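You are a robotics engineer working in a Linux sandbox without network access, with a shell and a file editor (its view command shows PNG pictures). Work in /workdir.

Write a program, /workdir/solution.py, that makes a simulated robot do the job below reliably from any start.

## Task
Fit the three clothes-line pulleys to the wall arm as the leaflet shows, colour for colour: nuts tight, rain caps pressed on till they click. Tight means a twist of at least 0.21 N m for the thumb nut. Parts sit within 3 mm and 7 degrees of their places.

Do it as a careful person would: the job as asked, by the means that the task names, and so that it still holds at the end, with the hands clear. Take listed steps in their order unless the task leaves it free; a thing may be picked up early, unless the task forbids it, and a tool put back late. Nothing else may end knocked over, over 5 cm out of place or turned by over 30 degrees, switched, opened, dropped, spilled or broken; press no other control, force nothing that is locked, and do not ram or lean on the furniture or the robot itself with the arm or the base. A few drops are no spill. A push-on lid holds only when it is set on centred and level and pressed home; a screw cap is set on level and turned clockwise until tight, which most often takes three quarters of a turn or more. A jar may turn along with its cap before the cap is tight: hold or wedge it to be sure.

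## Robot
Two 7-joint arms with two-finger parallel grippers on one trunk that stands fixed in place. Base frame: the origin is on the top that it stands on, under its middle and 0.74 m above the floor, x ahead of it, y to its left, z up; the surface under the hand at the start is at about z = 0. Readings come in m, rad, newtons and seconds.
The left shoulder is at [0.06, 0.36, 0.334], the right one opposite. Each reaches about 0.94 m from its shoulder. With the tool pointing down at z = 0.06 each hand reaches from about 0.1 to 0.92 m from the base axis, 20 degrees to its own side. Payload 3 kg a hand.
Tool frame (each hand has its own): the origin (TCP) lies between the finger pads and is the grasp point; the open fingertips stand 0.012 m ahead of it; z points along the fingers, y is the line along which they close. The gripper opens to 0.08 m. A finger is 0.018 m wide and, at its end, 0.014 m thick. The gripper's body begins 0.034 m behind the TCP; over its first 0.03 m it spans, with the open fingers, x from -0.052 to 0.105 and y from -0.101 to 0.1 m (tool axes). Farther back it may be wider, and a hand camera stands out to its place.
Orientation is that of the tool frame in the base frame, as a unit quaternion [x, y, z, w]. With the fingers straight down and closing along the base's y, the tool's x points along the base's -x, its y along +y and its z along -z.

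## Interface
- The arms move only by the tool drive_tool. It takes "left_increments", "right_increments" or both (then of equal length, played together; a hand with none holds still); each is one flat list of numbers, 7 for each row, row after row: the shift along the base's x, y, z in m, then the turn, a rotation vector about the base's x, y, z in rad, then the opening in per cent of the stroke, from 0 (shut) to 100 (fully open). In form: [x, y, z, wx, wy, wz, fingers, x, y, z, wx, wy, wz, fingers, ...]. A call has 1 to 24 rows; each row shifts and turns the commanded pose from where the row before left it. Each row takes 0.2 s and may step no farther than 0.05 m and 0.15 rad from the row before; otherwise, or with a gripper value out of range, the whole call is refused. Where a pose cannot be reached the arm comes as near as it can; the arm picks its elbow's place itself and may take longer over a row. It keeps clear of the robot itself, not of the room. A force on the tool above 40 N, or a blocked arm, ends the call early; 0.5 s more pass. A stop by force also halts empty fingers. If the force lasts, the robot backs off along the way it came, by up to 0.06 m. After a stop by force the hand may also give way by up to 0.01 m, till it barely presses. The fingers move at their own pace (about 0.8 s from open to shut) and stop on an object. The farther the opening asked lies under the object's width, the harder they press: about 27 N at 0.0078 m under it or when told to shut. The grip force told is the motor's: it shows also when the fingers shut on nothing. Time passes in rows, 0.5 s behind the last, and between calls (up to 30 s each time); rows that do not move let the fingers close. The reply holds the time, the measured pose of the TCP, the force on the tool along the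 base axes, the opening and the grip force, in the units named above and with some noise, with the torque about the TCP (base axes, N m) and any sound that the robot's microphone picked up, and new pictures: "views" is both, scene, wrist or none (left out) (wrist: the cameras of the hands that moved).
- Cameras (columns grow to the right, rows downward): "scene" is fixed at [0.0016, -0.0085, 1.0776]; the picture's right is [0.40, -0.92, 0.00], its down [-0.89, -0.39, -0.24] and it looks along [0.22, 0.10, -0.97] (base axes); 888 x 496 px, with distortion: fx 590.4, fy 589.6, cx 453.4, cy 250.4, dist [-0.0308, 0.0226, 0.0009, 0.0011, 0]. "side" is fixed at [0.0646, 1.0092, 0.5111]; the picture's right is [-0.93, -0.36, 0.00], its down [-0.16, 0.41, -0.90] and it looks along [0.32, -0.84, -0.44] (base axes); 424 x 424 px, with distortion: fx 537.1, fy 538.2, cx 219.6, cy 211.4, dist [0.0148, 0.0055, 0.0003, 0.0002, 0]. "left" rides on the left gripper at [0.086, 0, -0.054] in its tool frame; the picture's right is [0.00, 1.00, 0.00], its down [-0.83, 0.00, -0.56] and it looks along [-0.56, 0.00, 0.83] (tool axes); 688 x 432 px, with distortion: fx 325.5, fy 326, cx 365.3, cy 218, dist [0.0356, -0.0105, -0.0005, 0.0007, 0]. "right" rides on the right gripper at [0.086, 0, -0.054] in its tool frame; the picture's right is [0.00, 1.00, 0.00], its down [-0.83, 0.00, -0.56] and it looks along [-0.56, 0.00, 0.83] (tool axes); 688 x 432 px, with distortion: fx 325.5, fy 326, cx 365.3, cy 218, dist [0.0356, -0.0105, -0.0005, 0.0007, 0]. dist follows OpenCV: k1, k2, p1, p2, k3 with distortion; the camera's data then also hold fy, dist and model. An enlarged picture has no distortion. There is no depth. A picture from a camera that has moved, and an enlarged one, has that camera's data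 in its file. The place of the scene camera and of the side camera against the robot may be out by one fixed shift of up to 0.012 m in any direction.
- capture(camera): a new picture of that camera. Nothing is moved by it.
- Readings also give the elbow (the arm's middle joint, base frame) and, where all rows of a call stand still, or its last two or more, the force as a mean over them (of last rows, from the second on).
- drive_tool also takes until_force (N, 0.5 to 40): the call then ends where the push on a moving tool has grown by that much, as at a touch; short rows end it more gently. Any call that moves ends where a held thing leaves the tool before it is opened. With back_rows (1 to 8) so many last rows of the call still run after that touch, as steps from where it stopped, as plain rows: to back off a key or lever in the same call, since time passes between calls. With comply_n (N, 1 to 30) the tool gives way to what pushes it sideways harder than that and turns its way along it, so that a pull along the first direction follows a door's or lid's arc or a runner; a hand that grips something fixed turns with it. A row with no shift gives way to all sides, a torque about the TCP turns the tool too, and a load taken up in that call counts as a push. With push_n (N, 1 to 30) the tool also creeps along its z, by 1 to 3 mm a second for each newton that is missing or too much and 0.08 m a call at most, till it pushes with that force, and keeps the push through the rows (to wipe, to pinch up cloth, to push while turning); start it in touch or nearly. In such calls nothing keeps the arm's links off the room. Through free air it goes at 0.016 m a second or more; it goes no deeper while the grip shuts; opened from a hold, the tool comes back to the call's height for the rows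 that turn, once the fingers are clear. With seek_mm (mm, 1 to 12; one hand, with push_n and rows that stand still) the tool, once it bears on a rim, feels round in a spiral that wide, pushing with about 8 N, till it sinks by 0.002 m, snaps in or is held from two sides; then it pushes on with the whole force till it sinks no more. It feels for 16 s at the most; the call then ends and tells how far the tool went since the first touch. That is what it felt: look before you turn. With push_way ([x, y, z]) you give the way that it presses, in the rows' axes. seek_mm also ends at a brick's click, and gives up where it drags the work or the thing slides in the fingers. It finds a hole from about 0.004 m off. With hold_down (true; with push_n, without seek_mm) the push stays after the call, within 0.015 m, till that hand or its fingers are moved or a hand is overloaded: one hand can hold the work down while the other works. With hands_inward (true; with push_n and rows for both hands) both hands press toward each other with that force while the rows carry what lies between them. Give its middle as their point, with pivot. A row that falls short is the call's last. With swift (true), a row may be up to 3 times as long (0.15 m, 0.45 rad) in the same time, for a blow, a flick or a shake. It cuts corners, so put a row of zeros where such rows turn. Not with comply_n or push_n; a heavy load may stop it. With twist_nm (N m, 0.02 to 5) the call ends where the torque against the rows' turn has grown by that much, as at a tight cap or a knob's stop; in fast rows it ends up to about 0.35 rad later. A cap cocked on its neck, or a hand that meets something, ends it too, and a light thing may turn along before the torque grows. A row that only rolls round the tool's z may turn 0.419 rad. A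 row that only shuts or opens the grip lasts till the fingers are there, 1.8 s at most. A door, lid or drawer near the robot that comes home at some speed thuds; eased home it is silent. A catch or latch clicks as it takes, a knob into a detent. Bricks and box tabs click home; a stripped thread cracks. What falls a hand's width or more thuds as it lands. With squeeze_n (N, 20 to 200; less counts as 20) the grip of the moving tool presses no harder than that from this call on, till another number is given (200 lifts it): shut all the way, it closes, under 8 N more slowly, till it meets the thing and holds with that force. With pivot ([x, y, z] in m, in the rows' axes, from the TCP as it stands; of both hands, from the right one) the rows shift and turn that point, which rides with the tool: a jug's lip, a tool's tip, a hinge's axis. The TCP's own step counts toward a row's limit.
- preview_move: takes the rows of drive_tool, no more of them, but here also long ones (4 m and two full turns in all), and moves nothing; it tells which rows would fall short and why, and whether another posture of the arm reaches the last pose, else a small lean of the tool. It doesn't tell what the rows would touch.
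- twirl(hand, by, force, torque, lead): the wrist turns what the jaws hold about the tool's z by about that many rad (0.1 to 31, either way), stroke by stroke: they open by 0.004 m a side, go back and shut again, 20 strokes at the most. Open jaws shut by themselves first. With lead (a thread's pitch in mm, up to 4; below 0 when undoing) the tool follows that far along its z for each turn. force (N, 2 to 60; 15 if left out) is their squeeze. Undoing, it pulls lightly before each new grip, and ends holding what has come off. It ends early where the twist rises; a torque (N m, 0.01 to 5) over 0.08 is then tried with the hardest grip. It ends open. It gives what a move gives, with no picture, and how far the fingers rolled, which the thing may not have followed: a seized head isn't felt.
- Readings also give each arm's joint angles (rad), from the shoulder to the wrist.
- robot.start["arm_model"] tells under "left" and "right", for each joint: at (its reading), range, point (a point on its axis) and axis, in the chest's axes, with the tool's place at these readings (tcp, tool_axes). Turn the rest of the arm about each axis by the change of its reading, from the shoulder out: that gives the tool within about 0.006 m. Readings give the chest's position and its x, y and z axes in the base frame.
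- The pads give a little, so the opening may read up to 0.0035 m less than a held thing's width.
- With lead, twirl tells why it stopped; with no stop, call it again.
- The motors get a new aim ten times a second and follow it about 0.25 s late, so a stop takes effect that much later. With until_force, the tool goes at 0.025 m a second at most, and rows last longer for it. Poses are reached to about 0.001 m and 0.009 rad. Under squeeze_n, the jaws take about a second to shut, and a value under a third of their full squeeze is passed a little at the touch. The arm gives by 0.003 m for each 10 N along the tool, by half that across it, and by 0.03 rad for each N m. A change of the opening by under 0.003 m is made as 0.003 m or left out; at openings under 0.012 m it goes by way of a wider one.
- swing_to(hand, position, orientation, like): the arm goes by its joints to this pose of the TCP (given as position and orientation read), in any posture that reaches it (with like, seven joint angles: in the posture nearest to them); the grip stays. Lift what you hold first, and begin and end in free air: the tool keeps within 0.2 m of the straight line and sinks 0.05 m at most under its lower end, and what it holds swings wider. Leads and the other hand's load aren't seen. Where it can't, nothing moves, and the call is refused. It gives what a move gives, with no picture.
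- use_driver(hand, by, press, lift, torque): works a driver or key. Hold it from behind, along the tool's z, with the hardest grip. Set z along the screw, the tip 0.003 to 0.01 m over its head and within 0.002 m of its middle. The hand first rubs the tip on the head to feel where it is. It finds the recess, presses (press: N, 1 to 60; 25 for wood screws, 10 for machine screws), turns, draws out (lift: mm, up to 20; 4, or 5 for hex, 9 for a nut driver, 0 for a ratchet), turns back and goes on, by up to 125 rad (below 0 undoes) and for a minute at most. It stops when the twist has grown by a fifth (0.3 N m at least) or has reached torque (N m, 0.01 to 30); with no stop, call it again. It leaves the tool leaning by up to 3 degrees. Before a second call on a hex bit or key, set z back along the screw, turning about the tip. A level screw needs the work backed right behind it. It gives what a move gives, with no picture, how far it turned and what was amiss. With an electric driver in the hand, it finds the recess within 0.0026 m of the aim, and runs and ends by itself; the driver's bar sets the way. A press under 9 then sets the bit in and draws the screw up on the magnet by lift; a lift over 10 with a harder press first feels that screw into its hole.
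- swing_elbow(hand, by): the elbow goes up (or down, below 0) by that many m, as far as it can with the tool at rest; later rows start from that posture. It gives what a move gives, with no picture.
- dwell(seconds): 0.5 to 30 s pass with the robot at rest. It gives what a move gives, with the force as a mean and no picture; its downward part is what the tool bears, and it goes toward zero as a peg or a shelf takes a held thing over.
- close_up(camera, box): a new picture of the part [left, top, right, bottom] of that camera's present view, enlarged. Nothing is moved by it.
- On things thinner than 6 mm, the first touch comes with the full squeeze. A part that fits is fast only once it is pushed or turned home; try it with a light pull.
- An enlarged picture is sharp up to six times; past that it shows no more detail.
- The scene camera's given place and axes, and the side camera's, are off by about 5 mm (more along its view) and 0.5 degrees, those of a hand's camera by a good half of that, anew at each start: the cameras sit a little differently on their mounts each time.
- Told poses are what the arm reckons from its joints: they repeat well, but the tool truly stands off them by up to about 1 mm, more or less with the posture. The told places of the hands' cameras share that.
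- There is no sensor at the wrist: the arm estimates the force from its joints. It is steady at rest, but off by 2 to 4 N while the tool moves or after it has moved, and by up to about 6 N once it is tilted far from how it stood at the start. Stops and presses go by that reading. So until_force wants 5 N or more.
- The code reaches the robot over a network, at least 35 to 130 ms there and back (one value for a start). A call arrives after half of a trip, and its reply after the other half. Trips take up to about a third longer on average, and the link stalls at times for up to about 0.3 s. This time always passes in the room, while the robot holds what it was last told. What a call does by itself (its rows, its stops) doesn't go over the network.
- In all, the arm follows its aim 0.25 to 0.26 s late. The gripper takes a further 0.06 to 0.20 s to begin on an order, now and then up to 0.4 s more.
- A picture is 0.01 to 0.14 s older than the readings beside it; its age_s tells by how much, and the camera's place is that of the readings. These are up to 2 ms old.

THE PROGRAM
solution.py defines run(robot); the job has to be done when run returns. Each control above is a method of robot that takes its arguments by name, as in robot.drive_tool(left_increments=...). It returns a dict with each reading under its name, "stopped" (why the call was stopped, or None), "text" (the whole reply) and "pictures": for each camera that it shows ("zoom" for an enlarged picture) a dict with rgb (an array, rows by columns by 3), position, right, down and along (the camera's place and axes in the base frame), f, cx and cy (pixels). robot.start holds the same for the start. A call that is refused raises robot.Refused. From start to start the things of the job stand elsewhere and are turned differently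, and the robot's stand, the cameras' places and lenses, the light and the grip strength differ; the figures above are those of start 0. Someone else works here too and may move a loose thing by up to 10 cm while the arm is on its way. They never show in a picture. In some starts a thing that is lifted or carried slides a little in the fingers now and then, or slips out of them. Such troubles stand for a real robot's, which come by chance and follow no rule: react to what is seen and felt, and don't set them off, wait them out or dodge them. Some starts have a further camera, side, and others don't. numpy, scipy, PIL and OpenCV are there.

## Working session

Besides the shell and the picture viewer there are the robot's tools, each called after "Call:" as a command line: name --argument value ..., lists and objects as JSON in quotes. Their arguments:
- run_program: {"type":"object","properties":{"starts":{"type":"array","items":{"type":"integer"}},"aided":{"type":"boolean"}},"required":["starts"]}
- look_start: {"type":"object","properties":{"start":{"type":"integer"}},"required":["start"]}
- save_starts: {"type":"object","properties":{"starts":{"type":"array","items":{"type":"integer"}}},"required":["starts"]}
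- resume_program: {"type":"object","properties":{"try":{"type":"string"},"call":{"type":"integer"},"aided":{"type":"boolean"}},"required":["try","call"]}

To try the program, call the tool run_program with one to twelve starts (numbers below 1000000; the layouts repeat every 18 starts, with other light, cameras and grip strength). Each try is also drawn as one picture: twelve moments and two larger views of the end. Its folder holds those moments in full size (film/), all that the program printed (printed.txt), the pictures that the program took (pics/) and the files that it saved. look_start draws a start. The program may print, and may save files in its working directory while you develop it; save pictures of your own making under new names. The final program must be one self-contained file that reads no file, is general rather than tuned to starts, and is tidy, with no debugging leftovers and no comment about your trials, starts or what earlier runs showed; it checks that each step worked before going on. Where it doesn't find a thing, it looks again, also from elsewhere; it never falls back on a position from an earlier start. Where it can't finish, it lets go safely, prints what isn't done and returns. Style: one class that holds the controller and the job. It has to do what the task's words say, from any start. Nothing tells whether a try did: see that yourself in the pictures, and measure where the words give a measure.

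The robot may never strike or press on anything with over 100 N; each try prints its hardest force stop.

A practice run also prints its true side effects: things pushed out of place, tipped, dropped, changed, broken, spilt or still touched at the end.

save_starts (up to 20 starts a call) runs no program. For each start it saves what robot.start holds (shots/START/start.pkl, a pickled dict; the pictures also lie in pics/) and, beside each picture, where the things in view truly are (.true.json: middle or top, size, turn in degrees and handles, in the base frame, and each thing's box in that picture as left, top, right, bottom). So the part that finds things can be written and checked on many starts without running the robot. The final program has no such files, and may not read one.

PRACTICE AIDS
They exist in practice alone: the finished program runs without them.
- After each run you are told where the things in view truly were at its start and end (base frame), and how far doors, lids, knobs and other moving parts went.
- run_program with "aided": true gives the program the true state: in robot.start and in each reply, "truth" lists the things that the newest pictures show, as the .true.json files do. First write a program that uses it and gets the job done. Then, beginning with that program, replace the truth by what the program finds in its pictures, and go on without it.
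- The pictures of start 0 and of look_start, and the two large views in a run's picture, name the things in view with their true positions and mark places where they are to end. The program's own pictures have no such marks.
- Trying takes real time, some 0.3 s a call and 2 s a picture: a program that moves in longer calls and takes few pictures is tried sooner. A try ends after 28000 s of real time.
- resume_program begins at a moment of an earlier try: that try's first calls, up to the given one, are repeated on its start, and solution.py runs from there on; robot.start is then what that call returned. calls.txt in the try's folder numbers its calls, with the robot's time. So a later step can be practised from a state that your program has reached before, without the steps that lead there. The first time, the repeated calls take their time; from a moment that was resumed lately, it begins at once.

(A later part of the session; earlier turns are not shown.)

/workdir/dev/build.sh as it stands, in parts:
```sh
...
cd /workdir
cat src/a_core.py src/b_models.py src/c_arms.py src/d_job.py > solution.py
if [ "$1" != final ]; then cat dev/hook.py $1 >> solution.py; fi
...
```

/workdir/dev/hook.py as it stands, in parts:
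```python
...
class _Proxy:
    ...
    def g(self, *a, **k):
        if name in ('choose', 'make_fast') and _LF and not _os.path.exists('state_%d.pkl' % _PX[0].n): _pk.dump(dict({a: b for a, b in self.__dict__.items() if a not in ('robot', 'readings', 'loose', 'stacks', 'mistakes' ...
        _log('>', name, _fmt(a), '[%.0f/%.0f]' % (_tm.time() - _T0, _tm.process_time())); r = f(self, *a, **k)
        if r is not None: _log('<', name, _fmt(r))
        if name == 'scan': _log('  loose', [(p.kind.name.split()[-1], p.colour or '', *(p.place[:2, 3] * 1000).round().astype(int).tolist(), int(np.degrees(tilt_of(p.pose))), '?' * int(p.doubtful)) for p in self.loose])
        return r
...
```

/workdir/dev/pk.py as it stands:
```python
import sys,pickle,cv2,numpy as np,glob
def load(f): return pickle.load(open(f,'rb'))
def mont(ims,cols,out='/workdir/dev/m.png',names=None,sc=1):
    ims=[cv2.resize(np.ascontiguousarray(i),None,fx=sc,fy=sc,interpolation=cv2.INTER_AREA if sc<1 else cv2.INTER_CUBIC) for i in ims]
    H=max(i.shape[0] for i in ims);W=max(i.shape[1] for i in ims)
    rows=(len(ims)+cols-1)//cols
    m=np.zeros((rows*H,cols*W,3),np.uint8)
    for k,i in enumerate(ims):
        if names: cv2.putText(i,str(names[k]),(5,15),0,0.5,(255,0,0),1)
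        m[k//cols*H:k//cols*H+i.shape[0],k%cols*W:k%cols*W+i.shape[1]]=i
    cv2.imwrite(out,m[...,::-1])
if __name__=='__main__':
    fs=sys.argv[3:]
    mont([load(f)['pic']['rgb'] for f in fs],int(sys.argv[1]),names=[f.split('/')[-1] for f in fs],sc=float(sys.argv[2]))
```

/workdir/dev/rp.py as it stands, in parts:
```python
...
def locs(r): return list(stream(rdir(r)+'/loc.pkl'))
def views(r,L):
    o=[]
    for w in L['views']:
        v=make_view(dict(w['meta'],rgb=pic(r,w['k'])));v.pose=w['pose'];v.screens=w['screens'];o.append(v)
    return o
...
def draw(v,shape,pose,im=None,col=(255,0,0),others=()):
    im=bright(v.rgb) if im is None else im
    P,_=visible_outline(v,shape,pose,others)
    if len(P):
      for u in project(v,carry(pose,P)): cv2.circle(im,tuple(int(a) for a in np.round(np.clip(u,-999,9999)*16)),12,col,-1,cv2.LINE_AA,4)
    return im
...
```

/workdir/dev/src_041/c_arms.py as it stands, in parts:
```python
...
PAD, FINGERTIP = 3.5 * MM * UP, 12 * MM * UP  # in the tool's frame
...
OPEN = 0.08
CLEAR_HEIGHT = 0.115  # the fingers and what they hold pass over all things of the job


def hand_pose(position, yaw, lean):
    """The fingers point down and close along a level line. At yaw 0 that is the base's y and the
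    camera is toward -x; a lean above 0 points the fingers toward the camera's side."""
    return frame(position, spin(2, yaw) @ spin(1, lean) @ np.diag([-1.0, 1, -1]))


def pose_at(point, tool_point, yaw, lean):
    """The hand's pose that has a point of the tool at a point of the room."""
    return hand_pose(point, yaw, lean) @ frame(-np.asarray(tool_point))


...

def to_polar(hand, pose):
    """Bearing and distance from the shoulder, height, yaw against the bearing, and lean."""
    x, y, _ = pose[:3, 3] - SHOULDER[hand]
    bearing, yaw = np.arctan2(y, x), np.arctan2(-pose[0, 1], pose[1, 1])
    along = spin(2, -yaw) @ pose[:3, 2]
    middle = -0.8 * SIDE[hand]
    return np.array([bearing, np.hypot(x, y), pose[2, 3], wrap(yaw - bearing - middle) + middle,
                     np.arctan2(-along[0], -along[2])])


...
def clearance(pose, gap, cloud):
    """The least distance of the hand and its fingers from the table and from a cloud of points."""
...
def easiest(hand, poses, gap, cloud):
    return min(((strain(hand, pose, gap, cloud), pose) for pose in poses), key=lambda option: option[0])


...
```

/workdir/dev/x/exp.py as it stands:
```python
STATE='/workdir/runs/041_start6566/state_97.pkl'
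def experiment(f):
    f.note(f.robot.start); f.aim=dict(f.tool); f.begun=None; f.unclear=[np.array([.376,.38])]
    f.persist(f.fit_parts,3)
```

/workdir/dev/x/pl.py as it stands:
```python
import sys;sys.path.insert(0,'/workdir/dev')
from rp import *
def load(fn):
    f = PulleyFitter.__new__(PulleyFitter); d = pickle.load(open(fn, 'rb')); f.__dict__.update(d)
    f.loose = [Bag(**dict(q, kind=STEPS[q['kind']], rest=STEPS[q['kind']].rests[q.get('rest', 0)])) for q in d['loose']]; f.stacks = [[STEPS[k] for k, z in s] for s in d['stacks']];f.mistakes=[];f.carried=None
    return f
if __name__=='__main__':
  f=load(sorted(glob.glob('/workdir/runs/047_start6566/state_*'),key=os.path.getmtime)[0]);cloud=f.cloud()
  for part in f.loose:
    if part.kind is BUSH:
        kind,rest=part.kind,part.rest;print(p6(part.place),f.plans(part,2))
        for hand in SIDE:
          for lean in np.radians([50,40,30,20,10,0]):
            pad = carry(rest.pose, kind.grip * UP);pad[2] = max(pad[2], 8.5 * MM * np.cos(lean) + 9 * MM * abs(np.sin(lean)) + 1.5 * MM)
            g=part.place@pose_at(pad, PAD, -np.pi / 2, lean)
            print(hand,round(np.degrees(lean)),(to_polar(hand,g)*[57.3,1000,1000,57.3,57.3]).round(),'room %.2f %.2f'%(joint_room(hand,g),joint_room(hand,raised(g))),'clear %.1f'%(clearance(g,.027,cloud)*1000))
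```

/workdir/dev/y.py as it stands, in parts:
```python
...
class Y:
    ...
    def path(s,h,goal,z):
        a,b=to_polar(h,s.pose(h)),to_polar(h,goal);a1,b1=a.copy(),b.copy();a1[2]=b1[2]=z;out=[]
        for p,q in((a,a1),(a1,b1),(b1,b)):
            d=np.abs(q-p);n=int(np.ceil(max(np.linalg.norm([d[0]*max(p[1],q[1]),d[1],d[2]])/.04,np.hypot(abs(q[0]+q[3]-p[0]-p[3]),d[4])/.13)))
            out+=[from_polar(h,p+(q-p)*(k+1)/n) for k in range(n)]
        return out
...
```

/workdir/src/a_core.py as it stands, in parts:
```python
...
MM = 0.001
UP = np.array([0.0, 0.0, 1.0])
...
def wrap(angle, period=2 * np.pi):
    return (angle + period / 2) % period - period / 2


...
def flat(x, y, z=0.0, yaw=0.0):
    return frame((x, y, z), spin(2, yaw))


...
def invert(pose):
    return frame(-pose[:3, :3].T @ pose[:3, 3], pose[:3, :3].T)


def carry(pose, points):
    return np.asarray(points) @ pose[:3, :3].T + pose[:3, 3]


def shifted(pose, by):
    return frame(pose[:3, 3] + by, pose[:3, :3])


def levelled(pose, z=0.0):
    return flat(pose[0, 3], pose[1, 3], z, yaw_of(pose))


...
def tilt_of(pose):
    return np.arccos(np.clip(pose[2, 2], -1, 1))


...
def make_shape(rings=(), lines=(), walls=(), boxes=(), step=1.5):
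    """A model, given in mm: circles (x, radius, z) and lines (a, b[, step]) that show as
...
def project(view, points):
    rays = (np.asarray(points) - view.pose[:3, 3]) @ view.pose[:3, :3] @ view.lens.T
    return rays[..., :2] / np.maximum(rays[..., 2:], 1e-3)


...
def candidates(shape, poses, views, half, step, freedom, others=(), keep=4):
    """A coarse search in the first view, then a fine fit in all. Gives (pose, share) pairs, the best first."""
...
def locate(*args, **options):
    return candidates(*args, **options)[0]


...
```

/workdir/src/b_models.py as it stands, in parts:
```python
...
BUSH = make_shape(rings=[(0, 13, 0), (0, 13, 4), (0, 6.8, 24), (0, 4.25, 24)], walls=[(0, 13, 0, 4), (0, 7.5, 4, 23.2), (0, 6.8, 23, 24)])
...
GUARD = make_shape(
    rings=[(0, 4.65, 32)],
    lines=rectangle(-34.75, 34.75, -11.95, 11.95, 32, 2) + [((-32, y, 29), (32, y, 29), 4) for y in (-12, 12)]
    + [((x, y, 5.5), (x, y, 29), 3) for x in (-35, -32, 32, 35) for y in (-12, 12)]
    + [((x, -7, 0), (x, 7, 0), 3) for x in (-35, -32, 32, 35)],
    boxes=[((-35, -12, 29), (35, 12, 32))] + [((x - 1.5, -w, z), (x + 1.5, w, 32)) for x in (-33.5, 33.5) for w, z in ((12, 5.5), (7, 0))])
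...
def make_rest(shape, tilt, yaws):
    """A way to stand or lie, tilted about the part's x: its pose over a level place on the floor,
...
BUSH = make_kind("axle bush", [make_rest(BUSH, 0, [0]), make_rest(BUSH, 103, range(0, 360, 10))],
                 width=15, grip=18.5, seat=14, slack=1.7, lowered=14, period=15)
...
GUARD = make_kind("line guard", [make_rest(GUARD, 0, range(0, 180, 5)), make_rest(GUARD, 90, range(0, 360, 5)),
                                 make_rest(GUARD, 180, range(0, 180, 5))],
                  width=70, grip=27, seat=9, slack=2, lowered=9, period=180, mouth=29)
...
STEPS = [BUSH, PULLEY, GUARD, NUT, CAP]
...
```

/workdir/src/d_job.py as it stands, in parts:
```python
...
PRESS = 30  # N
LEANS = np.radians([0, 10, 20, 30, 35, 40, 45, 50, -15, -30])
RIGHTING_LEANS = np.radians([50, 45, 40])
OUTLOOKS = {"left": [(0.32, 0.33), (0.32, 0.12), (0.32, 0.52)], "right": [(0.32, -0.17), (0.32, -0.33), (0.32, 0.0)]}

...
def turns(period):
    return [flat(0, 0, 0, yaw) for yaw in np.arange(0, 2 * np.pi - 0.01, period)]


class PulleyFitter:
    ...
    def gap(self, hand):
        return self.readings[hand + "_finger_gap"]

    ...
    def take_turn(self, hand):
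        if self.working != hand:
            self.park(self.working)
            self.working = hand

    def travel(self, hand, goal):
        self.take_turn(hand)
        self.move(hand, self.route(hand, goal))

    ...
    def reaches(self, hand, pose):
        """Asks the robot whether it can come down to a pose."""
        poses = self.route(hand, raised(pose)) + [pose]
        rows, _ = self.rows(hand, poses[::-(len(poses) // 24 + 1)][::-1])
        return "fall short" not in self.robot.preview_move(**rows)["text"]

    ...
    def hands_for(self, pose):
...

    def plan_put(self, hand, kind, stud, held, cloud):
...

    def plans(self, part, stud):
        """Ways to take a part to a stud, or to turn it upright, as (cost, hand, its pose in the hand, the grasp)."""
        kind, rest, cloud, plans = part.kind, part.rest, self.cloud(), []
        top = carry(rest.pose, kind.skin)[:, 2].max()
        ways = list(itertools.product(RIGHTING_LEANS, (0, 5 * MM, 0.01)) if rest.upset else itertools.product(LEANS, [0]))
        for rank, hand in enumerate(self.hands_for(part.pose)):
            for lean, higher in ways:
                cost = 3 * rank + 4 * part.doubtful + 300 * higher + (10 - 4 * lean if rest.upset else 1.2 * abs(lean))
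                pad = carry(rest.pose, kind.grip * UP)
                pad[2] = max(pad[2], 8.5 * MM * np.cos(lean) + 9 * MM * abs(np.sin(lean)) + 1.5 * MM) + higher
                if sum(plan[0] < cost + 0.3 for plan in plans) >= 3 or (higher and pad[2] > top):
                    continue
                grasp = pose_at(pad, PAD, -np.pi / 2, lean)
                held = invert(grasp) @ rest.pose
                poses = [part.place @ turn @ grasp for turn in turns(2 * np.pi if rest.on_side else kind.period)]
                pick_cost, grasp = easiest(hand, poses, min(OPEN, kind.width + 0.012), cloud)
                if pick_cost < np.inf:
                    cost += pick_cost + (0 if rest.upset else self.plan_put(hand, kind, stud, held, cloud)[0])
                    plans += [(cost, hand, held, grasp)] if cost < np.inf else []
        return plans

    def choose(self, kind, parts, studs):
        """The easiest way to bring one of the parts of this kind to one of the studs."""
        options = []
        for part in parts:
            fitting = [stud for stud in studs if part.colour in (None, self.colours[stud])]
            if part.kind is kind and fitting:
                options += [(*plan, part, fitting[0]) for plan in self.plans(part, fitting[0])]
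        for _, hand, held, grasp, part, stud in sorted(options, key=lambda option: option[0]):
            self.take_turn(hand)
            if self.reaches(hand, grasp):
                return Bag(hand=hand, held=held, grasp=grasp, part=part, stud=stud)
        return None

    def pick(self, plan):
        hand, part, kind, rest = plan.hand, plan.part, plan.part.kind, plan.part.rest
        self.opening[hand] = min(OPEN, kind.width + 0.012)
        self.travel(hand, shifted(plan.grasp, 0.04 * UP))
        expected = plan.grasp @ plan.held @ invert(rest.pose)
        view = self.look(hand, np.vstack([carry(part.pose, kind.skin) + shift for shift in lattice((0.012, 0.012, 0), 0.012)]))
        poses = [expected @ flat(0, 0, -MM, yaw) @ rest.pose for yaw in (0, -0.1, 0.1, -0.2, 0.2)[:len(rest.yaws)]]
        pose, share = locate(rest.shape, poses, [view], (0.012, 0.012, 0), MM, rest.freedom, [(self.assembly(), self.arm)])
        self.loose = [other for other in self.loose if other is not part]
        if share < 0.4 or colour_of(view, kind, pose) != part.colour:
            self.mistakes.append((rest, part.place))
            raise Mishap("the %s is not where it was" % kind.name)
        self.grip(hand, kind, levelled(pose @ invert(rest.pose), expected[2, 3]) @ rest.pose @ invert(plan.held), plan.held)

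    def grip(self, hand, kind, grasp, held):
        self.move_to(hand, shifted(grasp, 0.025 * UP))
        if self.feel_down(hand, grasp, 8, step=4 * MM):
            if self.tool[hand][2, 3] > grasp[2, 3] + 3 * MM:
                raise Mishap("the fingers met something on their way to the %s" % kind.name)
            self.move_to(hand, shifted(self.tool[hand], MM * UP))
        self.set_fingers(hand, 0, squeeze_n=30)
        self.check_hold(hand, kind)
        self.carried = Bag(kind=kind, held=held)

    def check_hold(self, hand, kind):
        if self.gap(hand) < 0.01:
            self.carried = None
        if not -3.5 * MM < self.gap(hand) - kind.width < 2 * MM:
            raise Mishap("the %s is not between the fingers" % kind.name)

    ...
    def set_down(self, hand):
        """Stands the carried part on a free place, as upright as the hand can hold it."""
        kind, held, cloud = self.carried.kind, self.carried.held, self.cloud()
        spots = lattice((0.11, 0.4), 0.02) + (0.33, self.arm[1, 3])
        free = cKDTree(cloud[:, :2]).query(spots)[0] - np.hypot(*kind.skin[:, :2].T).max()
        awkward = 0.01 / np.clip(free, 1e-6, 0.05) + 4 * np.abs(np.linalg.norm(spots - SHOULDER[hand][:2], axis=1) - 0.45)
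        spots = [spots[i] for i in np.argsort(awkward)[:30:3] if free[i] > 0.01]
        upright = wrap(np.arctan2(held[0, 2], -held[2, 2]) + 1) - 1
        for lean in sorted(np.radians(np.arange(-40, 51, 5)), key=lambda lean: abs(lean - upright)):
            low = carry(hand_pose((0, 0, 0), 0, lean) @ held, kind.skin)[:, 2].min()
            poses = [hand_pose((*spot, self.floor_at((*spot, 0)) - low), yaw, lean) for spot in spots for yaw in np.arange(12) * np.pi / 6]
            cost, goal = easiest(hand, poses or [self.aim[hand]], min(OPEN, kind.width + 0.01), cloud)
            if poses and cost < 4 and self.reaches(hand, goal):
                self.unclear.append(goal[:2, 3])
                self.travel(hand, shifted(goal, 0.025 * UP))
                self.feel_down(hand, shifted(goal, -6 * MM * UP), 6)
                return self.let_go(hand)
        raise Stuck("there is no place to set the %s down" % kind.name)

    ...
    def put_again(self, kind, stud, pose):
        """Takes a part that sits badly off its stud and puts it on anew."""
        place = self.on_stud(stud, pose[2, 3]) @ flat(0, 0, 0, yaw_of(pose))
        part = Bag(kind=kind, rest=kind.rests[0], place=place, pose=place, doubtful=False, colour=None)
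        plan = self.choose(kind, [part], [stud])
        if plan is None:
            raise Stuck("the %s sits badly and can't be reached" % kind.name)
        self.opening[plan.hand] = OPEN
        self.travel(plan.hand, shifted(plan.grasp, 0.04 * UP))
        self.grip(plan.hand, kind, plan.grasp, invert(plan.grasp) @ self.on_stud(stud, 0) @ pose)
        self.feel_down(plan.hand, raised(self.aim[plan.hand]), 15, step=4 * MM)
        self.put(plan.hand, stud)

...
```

```bash
cd /workdir; cp -r src dev/src_047; python3 - <<'E'
def sub(f,a,b,n=1):
    s=open(f).read(); assert s.count(a)==n,(f,a,s.count(a)); open(f,'w').write(s.replace(a,b))
J='src/d_job.py';A='src/c_arms.py'
sub(J,"""LEANS = np.radians([0, 10, 20, 30, 35, 40, 45, 50, -15, -30])
RIGHTING_LEANS = np.radians([50, 45, 40])
""","")
sub(A,"""CLEAR_HEIGHT = 0.115  # the fingers and what they hold pass over all things of the job
""","""CLEAR_HEIGHT = 0.115  # the fingers and what they hold pass over all things of the job
LEANS = np.radians([0, 10, 20, 30, 35, 40, 45, 50, -15, -30])
RIGHTING_LEANS = np.radians([50, 45, 40])
""")
sub(A,'''def to_polar(hand, pose):''','''def grips(kind, rest):
    """The ways to take hold of a part, as (cost, the hand's pose over its place, the width between the fingers).
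    An upset part is taken so that it can be stood upright; failing that, just to get it to a better place."""
    def grip(point, yaw, lean, higher=0.0):
        lowest = 8.5 * MM * np.cos(lean) + 9 * MM * abs(np.sin(lean)) + 1.5 * MM
        return pose_at((*point[:2], max(point[2], lowest) + higher), PAD, yaw, lean)

    pad, middle = carry(rest.pose, [kind.grip * UP, kind.height / 2 * UP])
    if not rest.upset:
        return [(1.2 * abs(lean), grip(pad, -np.pi / 2, lean), kind.width) for lean in LEANS]
    ways = [(10 - 4 * lean + 300 * higher, grip(pad, -np.pi / 2, lean, higher), kind.width)
            for lean in RIGHTING_LEANS for higher in (0, 5 * MM, 0.01)]
    for side, lean in itertools.product((-1, 1), LEANS):
        ways.append((20 + abs(lean), grip(pad, side * np.pi / 2, lean), kind.width))
        if kind is not GUARD:
            ways.append((21 + abs(lean), grip(middle, (1 + side) * np.pi / 2, lean), kind.height))
    top = carry(rest.pose, kind.skin)[:, 2].max()
    return [way for way in ways if carry(way[1], PAD)[2] < top]


def to_polar(hand, pose):''')
s=open(J).read();a=s.index("    def plans(self, part, stud):");b=s.index("    def choose(")
s=s[:a]+'''    def plans(self, part, stud):
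        """The better ways to take a part, and an upright one on to a stud."""
        kind, rest, cloud, plans = part.kind, part.rest, self.cloud(), []
        for rank, hand in enumerate(self.hands_for(part.pose)):
            for cost, grasp, width in grips(kind, rest):
                cost += 3 * rank + 4 * part.doubtful
                if sum(plan.cost < cost + 0.3 for plan in plans) >= 3:
                    continue
                held = invert(grasp) @ rest.pose
                poses = [part.place @ turn @ grasp for turn in turns(2 * np.pi if rest.on_side else kind.period)]
                pick_cost, grasp = easiest(hand, poses, min(OPEN, width + 0.012), cloud)
                cost += pick_cost
                if cost < np.inf and not rest.upset:
                    cost += self.plan_put(hand, kind, stud, held, cloud)[0]
                if cost < np.inf:
                    plans.append(Bag(cost=cost, hand=hand, part=part, stud=stud, grasp=grasp, held=held, width=width))
        return plans

'''+s[b:]
open(J,'w').write(s)
sub(J,"""                options += [(*plan, part, fitting[0]) for plan in self.plans(part, fitting[0])]
        for _, hand, held, grasp, part, stud in sorted(options, key=lambda option: option[0]):
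            self.take_turn(hand)
            if self.reaches(hand, grasp):
                return Bag(hand=hand, held=held, grasp=grasp, part=part, stud=stud)
""","""                options += self.plans(part, fitting[0])
        for plan in sorted(options, key=lambda plan: plan.cost):
            self.take_turn(plan.hand)
            if self.reaches(plan.hand, plan.grasp):
                return plan
""")
sub(J,"self.opening[hand] = min(OPEN, kind.width + 0.012)\n        self.travel(hand, shifted(plan.grasp","self.opening[hand] = min(OPEN, plan.width + 0.012)\n        self.travel(hand, shifted(plan.grasp")
sub(J,"""        self.grip(hand, kind, levelled(pose @ invert(rest.pose), expected[2, 3]) @ rest.pose @ invert(plan.held), plan.held)

    def grip(self, hand, kind, grasp, held):
""","""        self.grip(plan, levelled(pose @ invert(rest.pose), expected[2, 3]) @ rest.pose @ invert(plan.held), plan.held)

    def grip(self, plan, grasp, held):
        hand, kind = plan.hand, plan.part.kind
""")
sub(J,"""        self.check_hold(hand, kind)
        self.carried = Bag(kind=kind, held=held)

    def check_hold(self, hand, kind):""","""        self.check_hold(hand, kind, plan.width)
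        self.carried = Bag(kind=kind, held=held)

    def check_hold(self, hand, kind, width=None):""")
sub(J,"self.gap(hand) - kind.width < 2 * MM","self.gap(hand) - (width or kind.width) < 2 * MM")
sub(J,"self.grip(plan.hand, kind, plan.grasp,","self.grip(plan, plan.grasp,")
sub(J,"""        upright = wrap(np.arctan2(held[0, 2], -held[2, 2]) + 1) - 1
        for lean in sorted(np.radians(np.arange(-40, 51, 5)), key=lambda lean: abs(lean - upright)):
""","""        leans = np.radians(np.arange(-40, 51, 5))
        for lean in sorted(leans, key=lambda lean: tilt_of(hand_pose((0, 0, 0), 0, lean) @ held) + 0.3 * abs(lean)):
""")
sub(J,"poses or [self.aim[hand]], min(OPEN, kind.width + 0.01), cloud)","poses or [self.aim[hand]], min(OPEN, self.gap(hand) + 0.011), cloud)")
E
cat > dev/x/mc.py <<'E'
import sys;sys.path.insert(0,'/workdir/dev');sys.path.insert(0,'/workdir/dev/x')
from pl import *
import time
f=load('/workdir/runs/047_start6566/state_5.pkl')
part=[p for p in f.loose if p.kind is BUSH][0];t=time.time()
for p in sorted(f.plans(part,2),key=lambda p:p.cost): print(round(p.cost,1),p.hand,p.width,(to_polar(p.hand,p.grasp)*[57.3,1000,1000,57.3,57.3]).round(),clearance(p.grasp,p.width+.012,f.cloud()))
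print(time.time()-t)
for k in STEPS:
    for r in k.rests: print(k.name,round(np.degrees(tilt_of(r.pose))),len(grips(k,r)),[round(g[0],1) for g in grips(k,r)][:9])
E
dev/build.sh dev/x/exp.py; python3 dev/x/mc.py
```

```text
1474 solution.py
22.2 left 0.024 [-12. 323.  15.  -0.  10.] 0.003189776181973955
22.3 left 0.024 [-12. 324.  16.  -0.  20.] 0.0031897761819738996
22.4 left 0.024 [-12. 324.  16.  -0.  30.] 0.0033538477126774206
23.3 left 0.024 [-12. 322.  14.  -0.  -0.] 0.001313168025500134
0.4264504909515381
axle bush 0 10 [np.float64(0.0), np.float64(0.2), np.float64(0.4), np.float64(0.6), np.float64(0.7), np.float64(0.8), np.float64(0.9), np.float64(1.0), np.float64(0.3)]
axle bush 103 49 [np.float64(6.5), np.float64(8.0), np.float64(9.5), np.float64(6.9), np.float64(8.4), np.float64(9.9), np.float64(7.2), np.float64(8.7), np.float64(10.2)]
pulley 0 10 [np.float64(0.0), np.float64(0.2), np.float64(0.4), np.float64(0.6), np.float64(0.7), np.float64(0.8), np.float64(0.9), np.float64(1.0), np.float64(0.3)]
line guard 0 10 [np.float64(0.0), np.float64(0.2), np.float64(0.4), np.float64(0.6), np.float64(0.7), np.float64(0.8), np.float64(0.9), np.float64(1.0), np.float64(0.3)]
line guard 90 29 [np.float64(6.5), np.float64(8.0), np.float64(9.5), np.float64(6.9), np.float64(8.4), np.float64(9.9), np.float64(7.2), np.float64(8.7), np.float64(10.2)]
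line guard 180 29 [np.float64(6.5), np.float64(8.0), np.float64(9.5), np.float64(6.9), np.float64(8.4), np.float64(9.9), np.float64(7.2), np.float64(8.7), np.float64(10.2)]
thumb nut 0 10 [np.float64(0.0), np.float64(0.2), np.float64(0.4), np.float64(0.6), np.float64(0.7), np.float64(0.8), np.float64(0.9), np.float64(1.0), np.float64(0.3)]
rain cap 0 10 [np.float64(0.0), np.float64(0.2), np.float64(0.4), np.float64(0.6), np.float64(0.7), np.float64(0.8), np.float64(0.9), np.float64(1.0), np.float64(0.3)]
rain cap 90 43 [np.float64(6.5), np.float64(6.9), np.float64(7.2), np.float64(20.0), np.float64(21.0), np.float64(20.2), np.float64(21.2), np.float64(20.3), np.float64(21.3)]
```

Call:
resume_program --try "041_start6566" --call 97

```text
start 6566: the program ran to its end; ended at 380 s after 98 calls; force stops 0; side effects: none; picture: runs/048_start6566/film.png
truly, at the start (base frame, m): wall arm middle [0.285, 0.12, 0.034], turned -90.0 degrees; axle bush middle [0.191, 0.376, 0.016], turned -88.0 degrees; green pulley middle [0.372, 0.468, 0.013], turned -88.0 degrees; line guard middle [0.169, -0.152, 0.02], turned 7.0 degrees; axle bush middle [0.283, 0.378, 0.016], turned -88.0 degrees; red pulley middle [0.188, 0.463, 0.013], turned -88.0 degrees; line guard middle [0.268, -0.14, 0.02], turned 7.0 degrees; axle bush middle [0.375, 0.381, 0.016], turned -88.0 degrees; blue pulley middle [0.28, 0.465, 0.013], turned -88.0 degrees; line guard middle [0.366, -0.128, 0.02], turned 7.0 degrees; thumb nut middle [0.184, -0.211, 0.011], turned -83.0 degrees; rain cap middle [0.19, -0.265, 0.013], turned -83.0 degrees; thumb nut middle [0.275, -0.2, 0.011], turned -83.0 degrees; rain cap middle [0.281, -0.253, 0.013], turned -83.0 degrees; thumb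 nut middle [0.366, -0.189, 0.011], turned -83.0 degrees; rain cap middle [0.373, -0.242, 0.013], turned -83.0 degrees
truly, at the end (base frame, m): wall arm middle [0.286, 0.123, 0.034], turned -90.0 degrees; axle bush middle [0.287, 0.097, 0.026], turned -134.0 degrees; green pulley middle [0.372, 0.468, 0.013], turned -88.0 degrees; line guard middle [0.169, -0.152, 0.02], turned 7.0 degrees; axle bush middle [0.287, 0.198, 0.026], turned 165.0 degrees; red pulley middle [0.188, 0.463, 0.013], turned -88.0 degrees; line guard middle [0.268, -0.14, 0.02], turned 7.0 degrees; axle bush middle [0.286, -0.002, 0.026], turned -72.0 degrees; blue pulley middle [0.28, 0.465, 0.013], turned -88.0 degrees; line guard middle [0.366, -0.128, 0.02], turned 7.0 degrees; thumb nut middle [0.184, -0.211, 0.011], turned -83.0 degrees; rain cap middle [0.19, -0.265, 0.013], turned -83.0 degrees; thumb nut middle [0.275, -0.2, 0.011], turned -83.0 degrees; rain cap middle [0.281, -0.253, 0.013], turned -83.0 degrees; thumb nut middle [0.366, -0.189, 0.011], turned -83.0 degrees; rain cap middle [0.373, -0.242, 0.013], turned -83.0 degrees
```

```bash
cd /workdir; cut -c1-210 runs/048_start6566/log.txt | grep -v "measure_held\|close_up\|capture\|loose\|^> choose" | head -90; grep -o "('bush'[^)]*)" runs/048_start6566/log.txt
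```

```text
> fit_parts (3) [0/1]
> scan (left, 0.3760, 0.3800) [0/1]
   #1 t174 r n24 d[ 129.9 -621.6  206.6] w-2.49 g100  -> [ 417.9 -526.7  321.7] F [-1.3, -0.1, 0.4] Tz -0.14 gap 80.0 0.2  
   #2 t175 r n2 d[-15.6 -20.4   8.6] w-0.10 g100  -> [ 401.7 -546.8  330.3] F [1.6, 0.7, 0.5] Tz 0.02 gap 80.0 0.1  
   #3 t177 l n7 d[  14.8 -166.6  -27.8] w-0.50 g100  -> [417.3 380.4 302.2] F [-0.5, -1.0, 0.9] Tz 0.15 gap 80.0 0.0  
   #6 preview every row is in reach
< choose plan(left axle bush None stud 2 polar [-12. 323.  15.  -0.  10.])
> pick (plan(left axle bush None stud 2 polar [-12. 323.  15.  -0.  10.])) [25/6]
   #7 t186 l n11 d[ -41.4  -88.4 -247.2] w-0.22 g45  -> [375.9 291.7  54.4] F [-0.6, -0.3, 0.4] Tz 0.12 gap 36.3 0.2  
     locate pick [377.5 302.9  12.4 102.7 -11.4  -9.1] share 0.78 L3
   #9 t187 l n2 d[ -0.1  -0.2 -15. ] w-0.00 g45  -> [375.5 291.8  39.6] F [-0.7, -0.3, 0.5] Tz 0.18 gap 36.3 0.1  
   #10 t189 l n8 d[  0.   0. -25.] w0.00 g45 {'until_force': 8} -> [376.  291.9  14.8] F [0.6, 0.0, 0.3] Tz 0.25 gap 36.3 0.0  
   #11 t191 l n2 d[0. 0. 0.] w0.00 g0 {'squeeze_n': 30} -> [376.  291.9  14.7] F [0.2, 0.1, 0.6] Tz 0.24 gap 23.9 26.0  
> set_down (left) [37/6]
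   #12 preview every row is in reach
   #13 t196 l n21 d[  -5.6 -314.4   25.1] w-0.83 g0  -> [370.3 -22.7  39.9] F [-0.1, -1.4, -0.6] Tz 0.18 gap 23.9 26.2  
   #14 t199 l n17 d[  0.   0. -31.] w0.00 g0 {'until_force': 6} -> [370.6 -23.2  15.5] F [-0.7, -0.8, 1.1] Tz 0.07 gap 23.9 26.1 stopped in row 15 (left hand): the force on the tool changed by as much as was as
> let_go (left) [75/7]
   #15 t200 l n2 d[0. 0. 0.] w0.00 g42  -> [370.6 -23.1  15.5] F [-0.6, -0.8, 1.1] Tz 0.06 gap 33.8 0.1  
   #16 t202 l n6 d[ 0.   0.  99.5] w0.00 g42  -> [370.5 -22.6 115.1] F [-0.7, -0.4, 0.7] Tz -0.05 gap 33.8 0.1  
> scan (right, 0.3700, -0.0230) [79/7]
   #17 t207 l n22 d[ 31.7 570.2 215. ] w1.54 g42  -> [401.4 547.2 330. ] F [-1.7, 0.6, -0.9] Tz 0.17 gap 33.8 0.1  
   #18 t212 r n19 d[  8.8 524.  -27.9] w0.50 g100  -> [410.2 -22.  301.9] F [-0.3, -2.3, 0.4] Tz -0.36 gap 80.0 0.1  
> search_for (axle bush, (2)) [101/10]
> scan (right, 0.3200, -0.1700) [101/10]
   #21 t217 r n6 d[ -50. -147.    0.] w0.00 g100  -> [ 360.8 -170.   301.8] F [1.0, -0.9, 1.4] Tz -0.13 gap 80.0 0.0  
> scan (right, 0.3200, -0.3300) [113/14]
   #24 t222 r n6 d[  -0. -160.    0.] w0.00 g100  -> [ 360.7 -329.8  302.4] F [-1.3, -0.3, 1.5] Tz 0.07 gap 80.0 0.0  
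> scan (right, 0.3200, 0.0000) [129/19]
   #27 t231 r n13 d[  0. 330.   0.] w0.00 g100  -> [360.7   0.3 302.9] F [0.8, -1.3, 1.4] Tz -0.18 gap 80.0 0.0  
   #30 preview every row is in reach
< choose plan(right axle bush None stud 2 polar [ 47. 452.  14. -23.  -0.])
< search_for plan(right axle bush None stud 2 polar [ 47. 452.  14. -23.  -0.])
> pick (plan(right axle bush None stud 2 polar [ 47. 452.  14. -23.  -0.])) [146/23]
   #31 t238 r n11 d[   5.   -26.9 -248.6] w0.43 g34  -> [365.7 -27.1  53.6] F [0.0, -0.1, 0.2] Tz -0.03 gap 27.3 0.1  
     locate pick [381.9 -19.5  12.1  90.  -58.6 -44.6] share 0.97 L12
   #33 t239 r n2 d[ -0.3  -0.5 -15. ] w0.00 g34  -> [366.  -26.9  38.2] F [-0.5, -1.7, 1.2] Tz 0.05 gap 27.3 0.1  
   #34 t241 r n8 d[  0.   0. -25.] w0.00 g34 {'until_force': 8} -> [365.6 -26.3  14.3] F [-1.1, -0.5, 1.0] Tz -0.02 gap 27.3 0.2  
   #35 t242 r n2 d[0. 0. 0.] w0.00 g0 {'squeeze_n': 30} -> [365.6 -26.3  14.3] F [-1.1, -0.7, 0.9] Tz -0.03 gap 14.1 26.1  
> set_down (right) [160/23]
   #36 preview every row is in reach
   #37 t249 r n24 d[-128.   100.4  101.5] w2.07 g0  -> [237.4  73.9 115.2] F [0.2, 0.6, -0.7] Tz -0.18 gap 14.1 25.9  
   #38 t250 r n5 d[ -7.8   4.  -65.9] w0.11 g0  -> [229.8  78.1  49.2] F [-0.7, -0.1, -1.1] Tz 0.06 gap 14.1 25.7  
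   #39 t254 r n17 d[  0.   0. -31.] w0.00 g0 {'until_force': 6} -> [230.2  77.7  23.7] F [-1.3, -1.9, -1.2] Tz 0.06 gap 14.1 25.8 stopped in row 16 (right hand): the force on the tool changed by as much as was 
> let_go (right) [188/24]
   #40 t255 r n2 d[0. 0. 0.] w0.00 g30  -> [230.2  77.7  23.6] F [-1.3, -1.9, -1.2] Tz 0.05 gap 23.9 0.1  
   #41 t257 r n6 d[ 0.   0.  91.3] w0.00 g30  -> [229.5  77.2 115. ] F [-0.2, -0.7, -2.1] Tz -0.03 gap 23.9 0.1  
> scan (left, 0.2300, 0.0770) [193/24]
   #42 t262 r n24 d[ 209.5 -559.8  191.1] w-2.77 g30  -> [ 438.8 -483.3  306.1] F [-1.5, -0.8, 0.3] Tz 0.1 gap 23.9 0.1  
   #43 t264 r n4 d[-37.4 -64.9  23.9] w-0.35 g30  -> [ 401.4 -547.8  331. ] F [-2.0, 0.1, 0.7] Tz 0.04 gap 23.9 0.1  
   #44 t268 l n17 d[-131.2 -470.   -27.9] w-0.50 g100  -> [270.   77.4 301.8] F [-0.8, -0.1, 1.1] Tz 0.01 gap 79.8 0.0  
   #47 t276 l n17 d[131.2 470.   27.9] w0.50 g100  -> [401.2 547.2 330.3] F [-0.6, 0.0, 0.8] Tz 0.09 gap 79.8 0.1  
   #48 preview every row is in reach
< choose plan(right axle bush None stud 2 polar [ 67. 468.  15. -96. -15.])
> pick (plan(right axle bush None stud 2 polar [ 67. 468.  15. -96. -15.])) [222/29]
   #49 t282 r n24 d[-159.2  617.4 -215. ] w-0.00 g34  -> [243.4  69.9 115.3] F [-1.2, -0.8, -1.3] Tz 0.04 gap 27.1 0.1  
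   #50 t283 r n4 d[  0.    0.  -59.6] w0.00 g34  -> [242.5  70.2  55.5] F [-2.4, -0.1, -0.6] Tz 0.05 gap 27.1 0.1  
     locate pick [228.4  78.3  12.5  91.9  54.6  43.4] share 0.96 L15
   #52 t285 r n2 d[  0.3  -0.2 -15. ] w0.00 g34  -> [243.   70.1  40.6] F [-2.4, -1.4, 0.1] Tz -0.01 gap 27.1 0.2  
   #53 t287 r n8 d[  0.   0. -25.] w0.00 g34 {'until_force': 8} -> [243.  70.  16.] F [-1.9, -2.6, 0.6] Tz -0.09 gap 27.1 0.1  
   #54 t288 r n2 d[0. 0. 0.] w0.00 g0 {'squeeze_n': 30} -> [243.   70.   15.9] F [-1.7, -2.7, 0.5] Tz -0.09 gap 14.1 26.2  
> set_down (right) [240/29]
   #55 preview every row is in reach
   #56 t296 r n24 d[ 73.6 -45.6 139.6] w2.08 g0  -> [316.8  24.7 155.5] F [-1.2, -0.3, 1.5] Tz -0.01 gap 14.1 26.1  
   #57 t299 r n15 d[  33.   -27.6 -110.8] w1.04 g0  -> [350.   -3.1  44.5] F [-0.7, -0.8, 0.9] Tz -0.19 gap 14.1 26.0  
   #58 t303 r n17 d[  0.   0. -31.] w0.00 g0 {'until_force': 6} -> [349.9  -2.7  19. ] F [-1.2, -1.0, 1.7] Tz 0.14 gap 14.1 26.5 stopped in row 15 (right hand): the force on the tool changed by as much as was a
> let_go (right) [281/31]
   #59 t304 r n2 d[0. 0. 0.] w0.00 g30  -> [349.9  -2.7  19. ] F [-1.2, -0.6, 1.0] Tz 0.15 gap 24.1 0.1  
   #60 t306 r n6 d[ 0.  0. 96.] w0.00 g30  -> [349.5  -3.4 114.8] F [-1.3, -0.8, 0.5] Tz 0.04 gap 24.1 0.1  
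> scan (right, 0.3500, -0.0030) [286/31]
   #61 t311 r n24 d[ 41.2  -0.3 187.1] w-2.62 g100  -> [390.6  -3.4 302.3] F [-1.6, -1.6, -0.1] Tz -0.12 gap 79.6 0.0  
   #62 t312 r n1 d[0. 0. 0.] w0.00 g100  -> [390.5  -3.4 302.1] F [-1.7, -1.6, -0.1] Tz -0.12 gap 79.6 0.0  
   #65 preview every row is in reach
< choose plan(right axle bush None stud 2 polar [ 52. 461.  14. -85.  -0.])
> pick (plan(right axle bush None stud 2 polar [ 52. 461.  14. -85.  -0.])) [306/35]
   #66 t318 r n11 d[ -44.8    4.3 -248.6] w-0.58 g34  -> [345.9   0.7  53.4] F [-1.3, -1.5, 0.8] Tz 0.04 gap 27.3 0.2  
     locate pick [ 361.4   -9.5   12.1   58.2 -105.5  -83.9] share 0.86 L18
   #68 t320 r n2 d[  0.4  -0.7 -15. ] w0.00 g34  -> [346.4   0.1  38.8] F [-3.4, -0.6, 0.0] Tz 0.05 gap 27.3 0.1  
   #69 t322 r n8 d[  0.   0. -25.] w0.00 g34 {'until_force': 8} -> [346.6   0.1  13.3] F [-1.3, 0.7, 1.3] Tz -0.02 gap 27.3 0.2  
   #70 t323 r n2 d[0. 0. 0.] w0.00 g0 {'squeeze_n': 30} -> [346.6  -0.   13.3] F [-1.4, 0.5, 1.4] Tz -0.02 gap 14.1 25.4  
> set_down (right) [320/35]
   #71 preview every row is in reach
   #72 t329 r n24 d[-76.5  55.6 101.5] w2.17 g0  -> [270.4  56.  114.5] F [0.4, -2.4, -1.2] Tz -0.25 gap 14.1 26.0  
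   #73 t332 r n13 d[-40.2  20.8 -65.9] w1.03 g0  -> [229.8  76.1  48.6] F [-1.2, 0.1, -1.6] Tz -0.06 gap 14.1 25.8  
   #74 t336 r n17 d[  0.   0. -31.] w0.00 g0 {'until_force': 6} -> [229.7  76.7  23.6] F [-1.2, 0.3, -1.0] Tz -0.01 gap 14.1 26.4 stopped in row 16 (right hand): the force on the tool changed by as much as was 
> let_go (right) [361/35]
   #75 t337 r n2 d[0. 0. 0.] w0.00 g30  -> [229.7  76.7  23.5] F [-1.0, 0.2, -1.3] Tz -0.02 gap 23.9 0.2  
   #76 t339 r n6 d[ 0.   0.  91.4] w0.00 g30  -> [229.2  76.2 114.9] F [-0.2, -0.2, -0.8] Tz -0.06 gap 23.9 0.1  
> scan (left, 0.2300, 0.0770) [366/35]
   #77 t344 r n24 d[ 209.9 -558.7  191.1] w-2.77 g30  -> [ 439.6 -482.7  306. ] F [-1.6, 0.6, 0.4] Tz -0.05 gap 23.9 0.0  
('bush', '', 376, 295, 103, '')
('bush', '', 375, -23, 103, '')
('bush', '', 235, 75, 103, '')
('bush', '', 354, -4, 103, '')
('bush', '', 214, 86, 0, '')
```

```bash
cd /workdir; cat > dev/x/ly3.py <<'E'
import sys;sys.path.insert(0,'/workdir/dev')
from rp import *
D=[]
for r,f in (('041_start6566',lambda n:(.376,.295) if n>45 else None),('048_start6566',lambda n:(.376,.295) if n<10 else (.375,-.023) if n<31 else (.235,.075) if n<50 else (.354,-.004) if n<66 else None)):
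    for L in locs(r):
        if L['who']=='spot_parts' and f(L['n']) and np.all(np.abs(np.array(f(L['n']))-L['poses'])<np.array(L['half'])-.015): D.append((r,L['n'],views(r,L)[0],L['poses'],L['half'],f(L['n'])))
W=[(0, 13, 0, 4), (0, 7.5, 4, 23.2), (0, 6.8, 23, 24)]
S={'now':BUSH.shape,'s3':make_shape(rings=[(0,13,0),(0,13,4),(0,6.8,24)],walls=W,step=3),'s5':make_shape(rings=[(0,13,0),(0,13,4),(0,6.8,24)],walls=W,step=5)}
ims=[]
for r,n,v,middle,half,t in D:
    o=[]
    for name,sh in S.items():
        rest=make_rest(sh,103,range(0,360,10))
        C=[(p@invert(rest.pose),s) for p,s in candidates(sh,[flat(*middle,2*MM,y)@rest.pose for y in rest.yaws],[v],(*half,0),1.5*MM,rest.freedom,keep=10)]
        g=max([s for p,s in C if np.linalg.norm(p[:2,3]-t)<.008],default=-1);b=max([s for p,s in C if np.linalg.norm(p[:2,3]-t)>.02],default=0)
        p,s=locate(sh,[flat(*t,0,y)@rest.pose for y in rest.yaws],[v],(.01,.01,0),MM,rest.freedom)
        o.append('%s %.2f/%.2f near %.2f'%(name,g,b,s))
    print(r,n,*o)
    c=project(v,np.array([[*t,.005]]))[0]
    ims.append(cv2.resize(cv2.getRectSubPix(draw(v,sh,p),(130,100),tuple(map(float,c))),None,fx=3,fy=3,interpolation=cv2.INTER_CUBIC))
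mont(ims,4)
E
python3 dev/x/ly3.py
```

```text
041_start6566 49 now -1.00/0.25 near 0.47 s3 0.48/0.33 near 0.50 s5 0.48/0.38 near 0.52
041_start6566 51 now 0.86/0.17 near 0.88 s3 0.88/0.35 near 0.91 s5 0.94/0.41 near 0.90
041_start6566 52 now 0.92/0.05 near 0.94 s3 0.95/0.03 near 0.95 s5 0.94/0.06 near 0.94
041_start6566 110 now 0.89/0.05 near 0.89 s3 0.88/0.10 near 0.88 s5 0.82/0.27 near 0.89
048_start6566 4 now 0.91/0.17 near 0.89 s3 0.92/0.39 near 0.95 s5 0.88/0.44 near 0.94
048_start6566 5 now 0.87/0.02 near 0.88 s3 0.90/0.03 near 0.90 s5 0.90/0.10 near 0.90
048_start6566 19 now 0.84/0.33 near 0.84 s3 0.85/0.31 near 0.83 s5 0.84/0.45 near 0.88
048_start6566 20 now -1.00/0.02 near 0.85 s3 0.85/0.33 near 0.83 s5 0.83/0.44 near 0.83
048_start6566 23 now -1.00/0.30 near 0.70 s3 0.31/0.26 near 0.75 s5 0.30/0.33 near 0.73
048_start6566 29 now 0.80/0.42 near 0.81 s3 0.78/0.44 near 0.79 s5 0.80/0.43 near 0.82
048_start6566 45 now 0.82/0.12 near 0.85 s3 0.81/0.11 near 0.83 s5 0.86/0.13 near 0.88
048_start6566 46 now 0.83/0.29 near 0.87 s3 0.86/0.28 near 0.86 s5 0.76/0.29 near 0.90
048_start6566 63 now 0.86/0.36 near 0.87 s3 0.85/0.38 near 0.85 s5 0.88/0.36 near 0.88
048_start6566 64 now 0.84/0.30 near 0.85 s3 0.84/0.32 near 0.84 s5 0.84/0.35 near 0.88
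```

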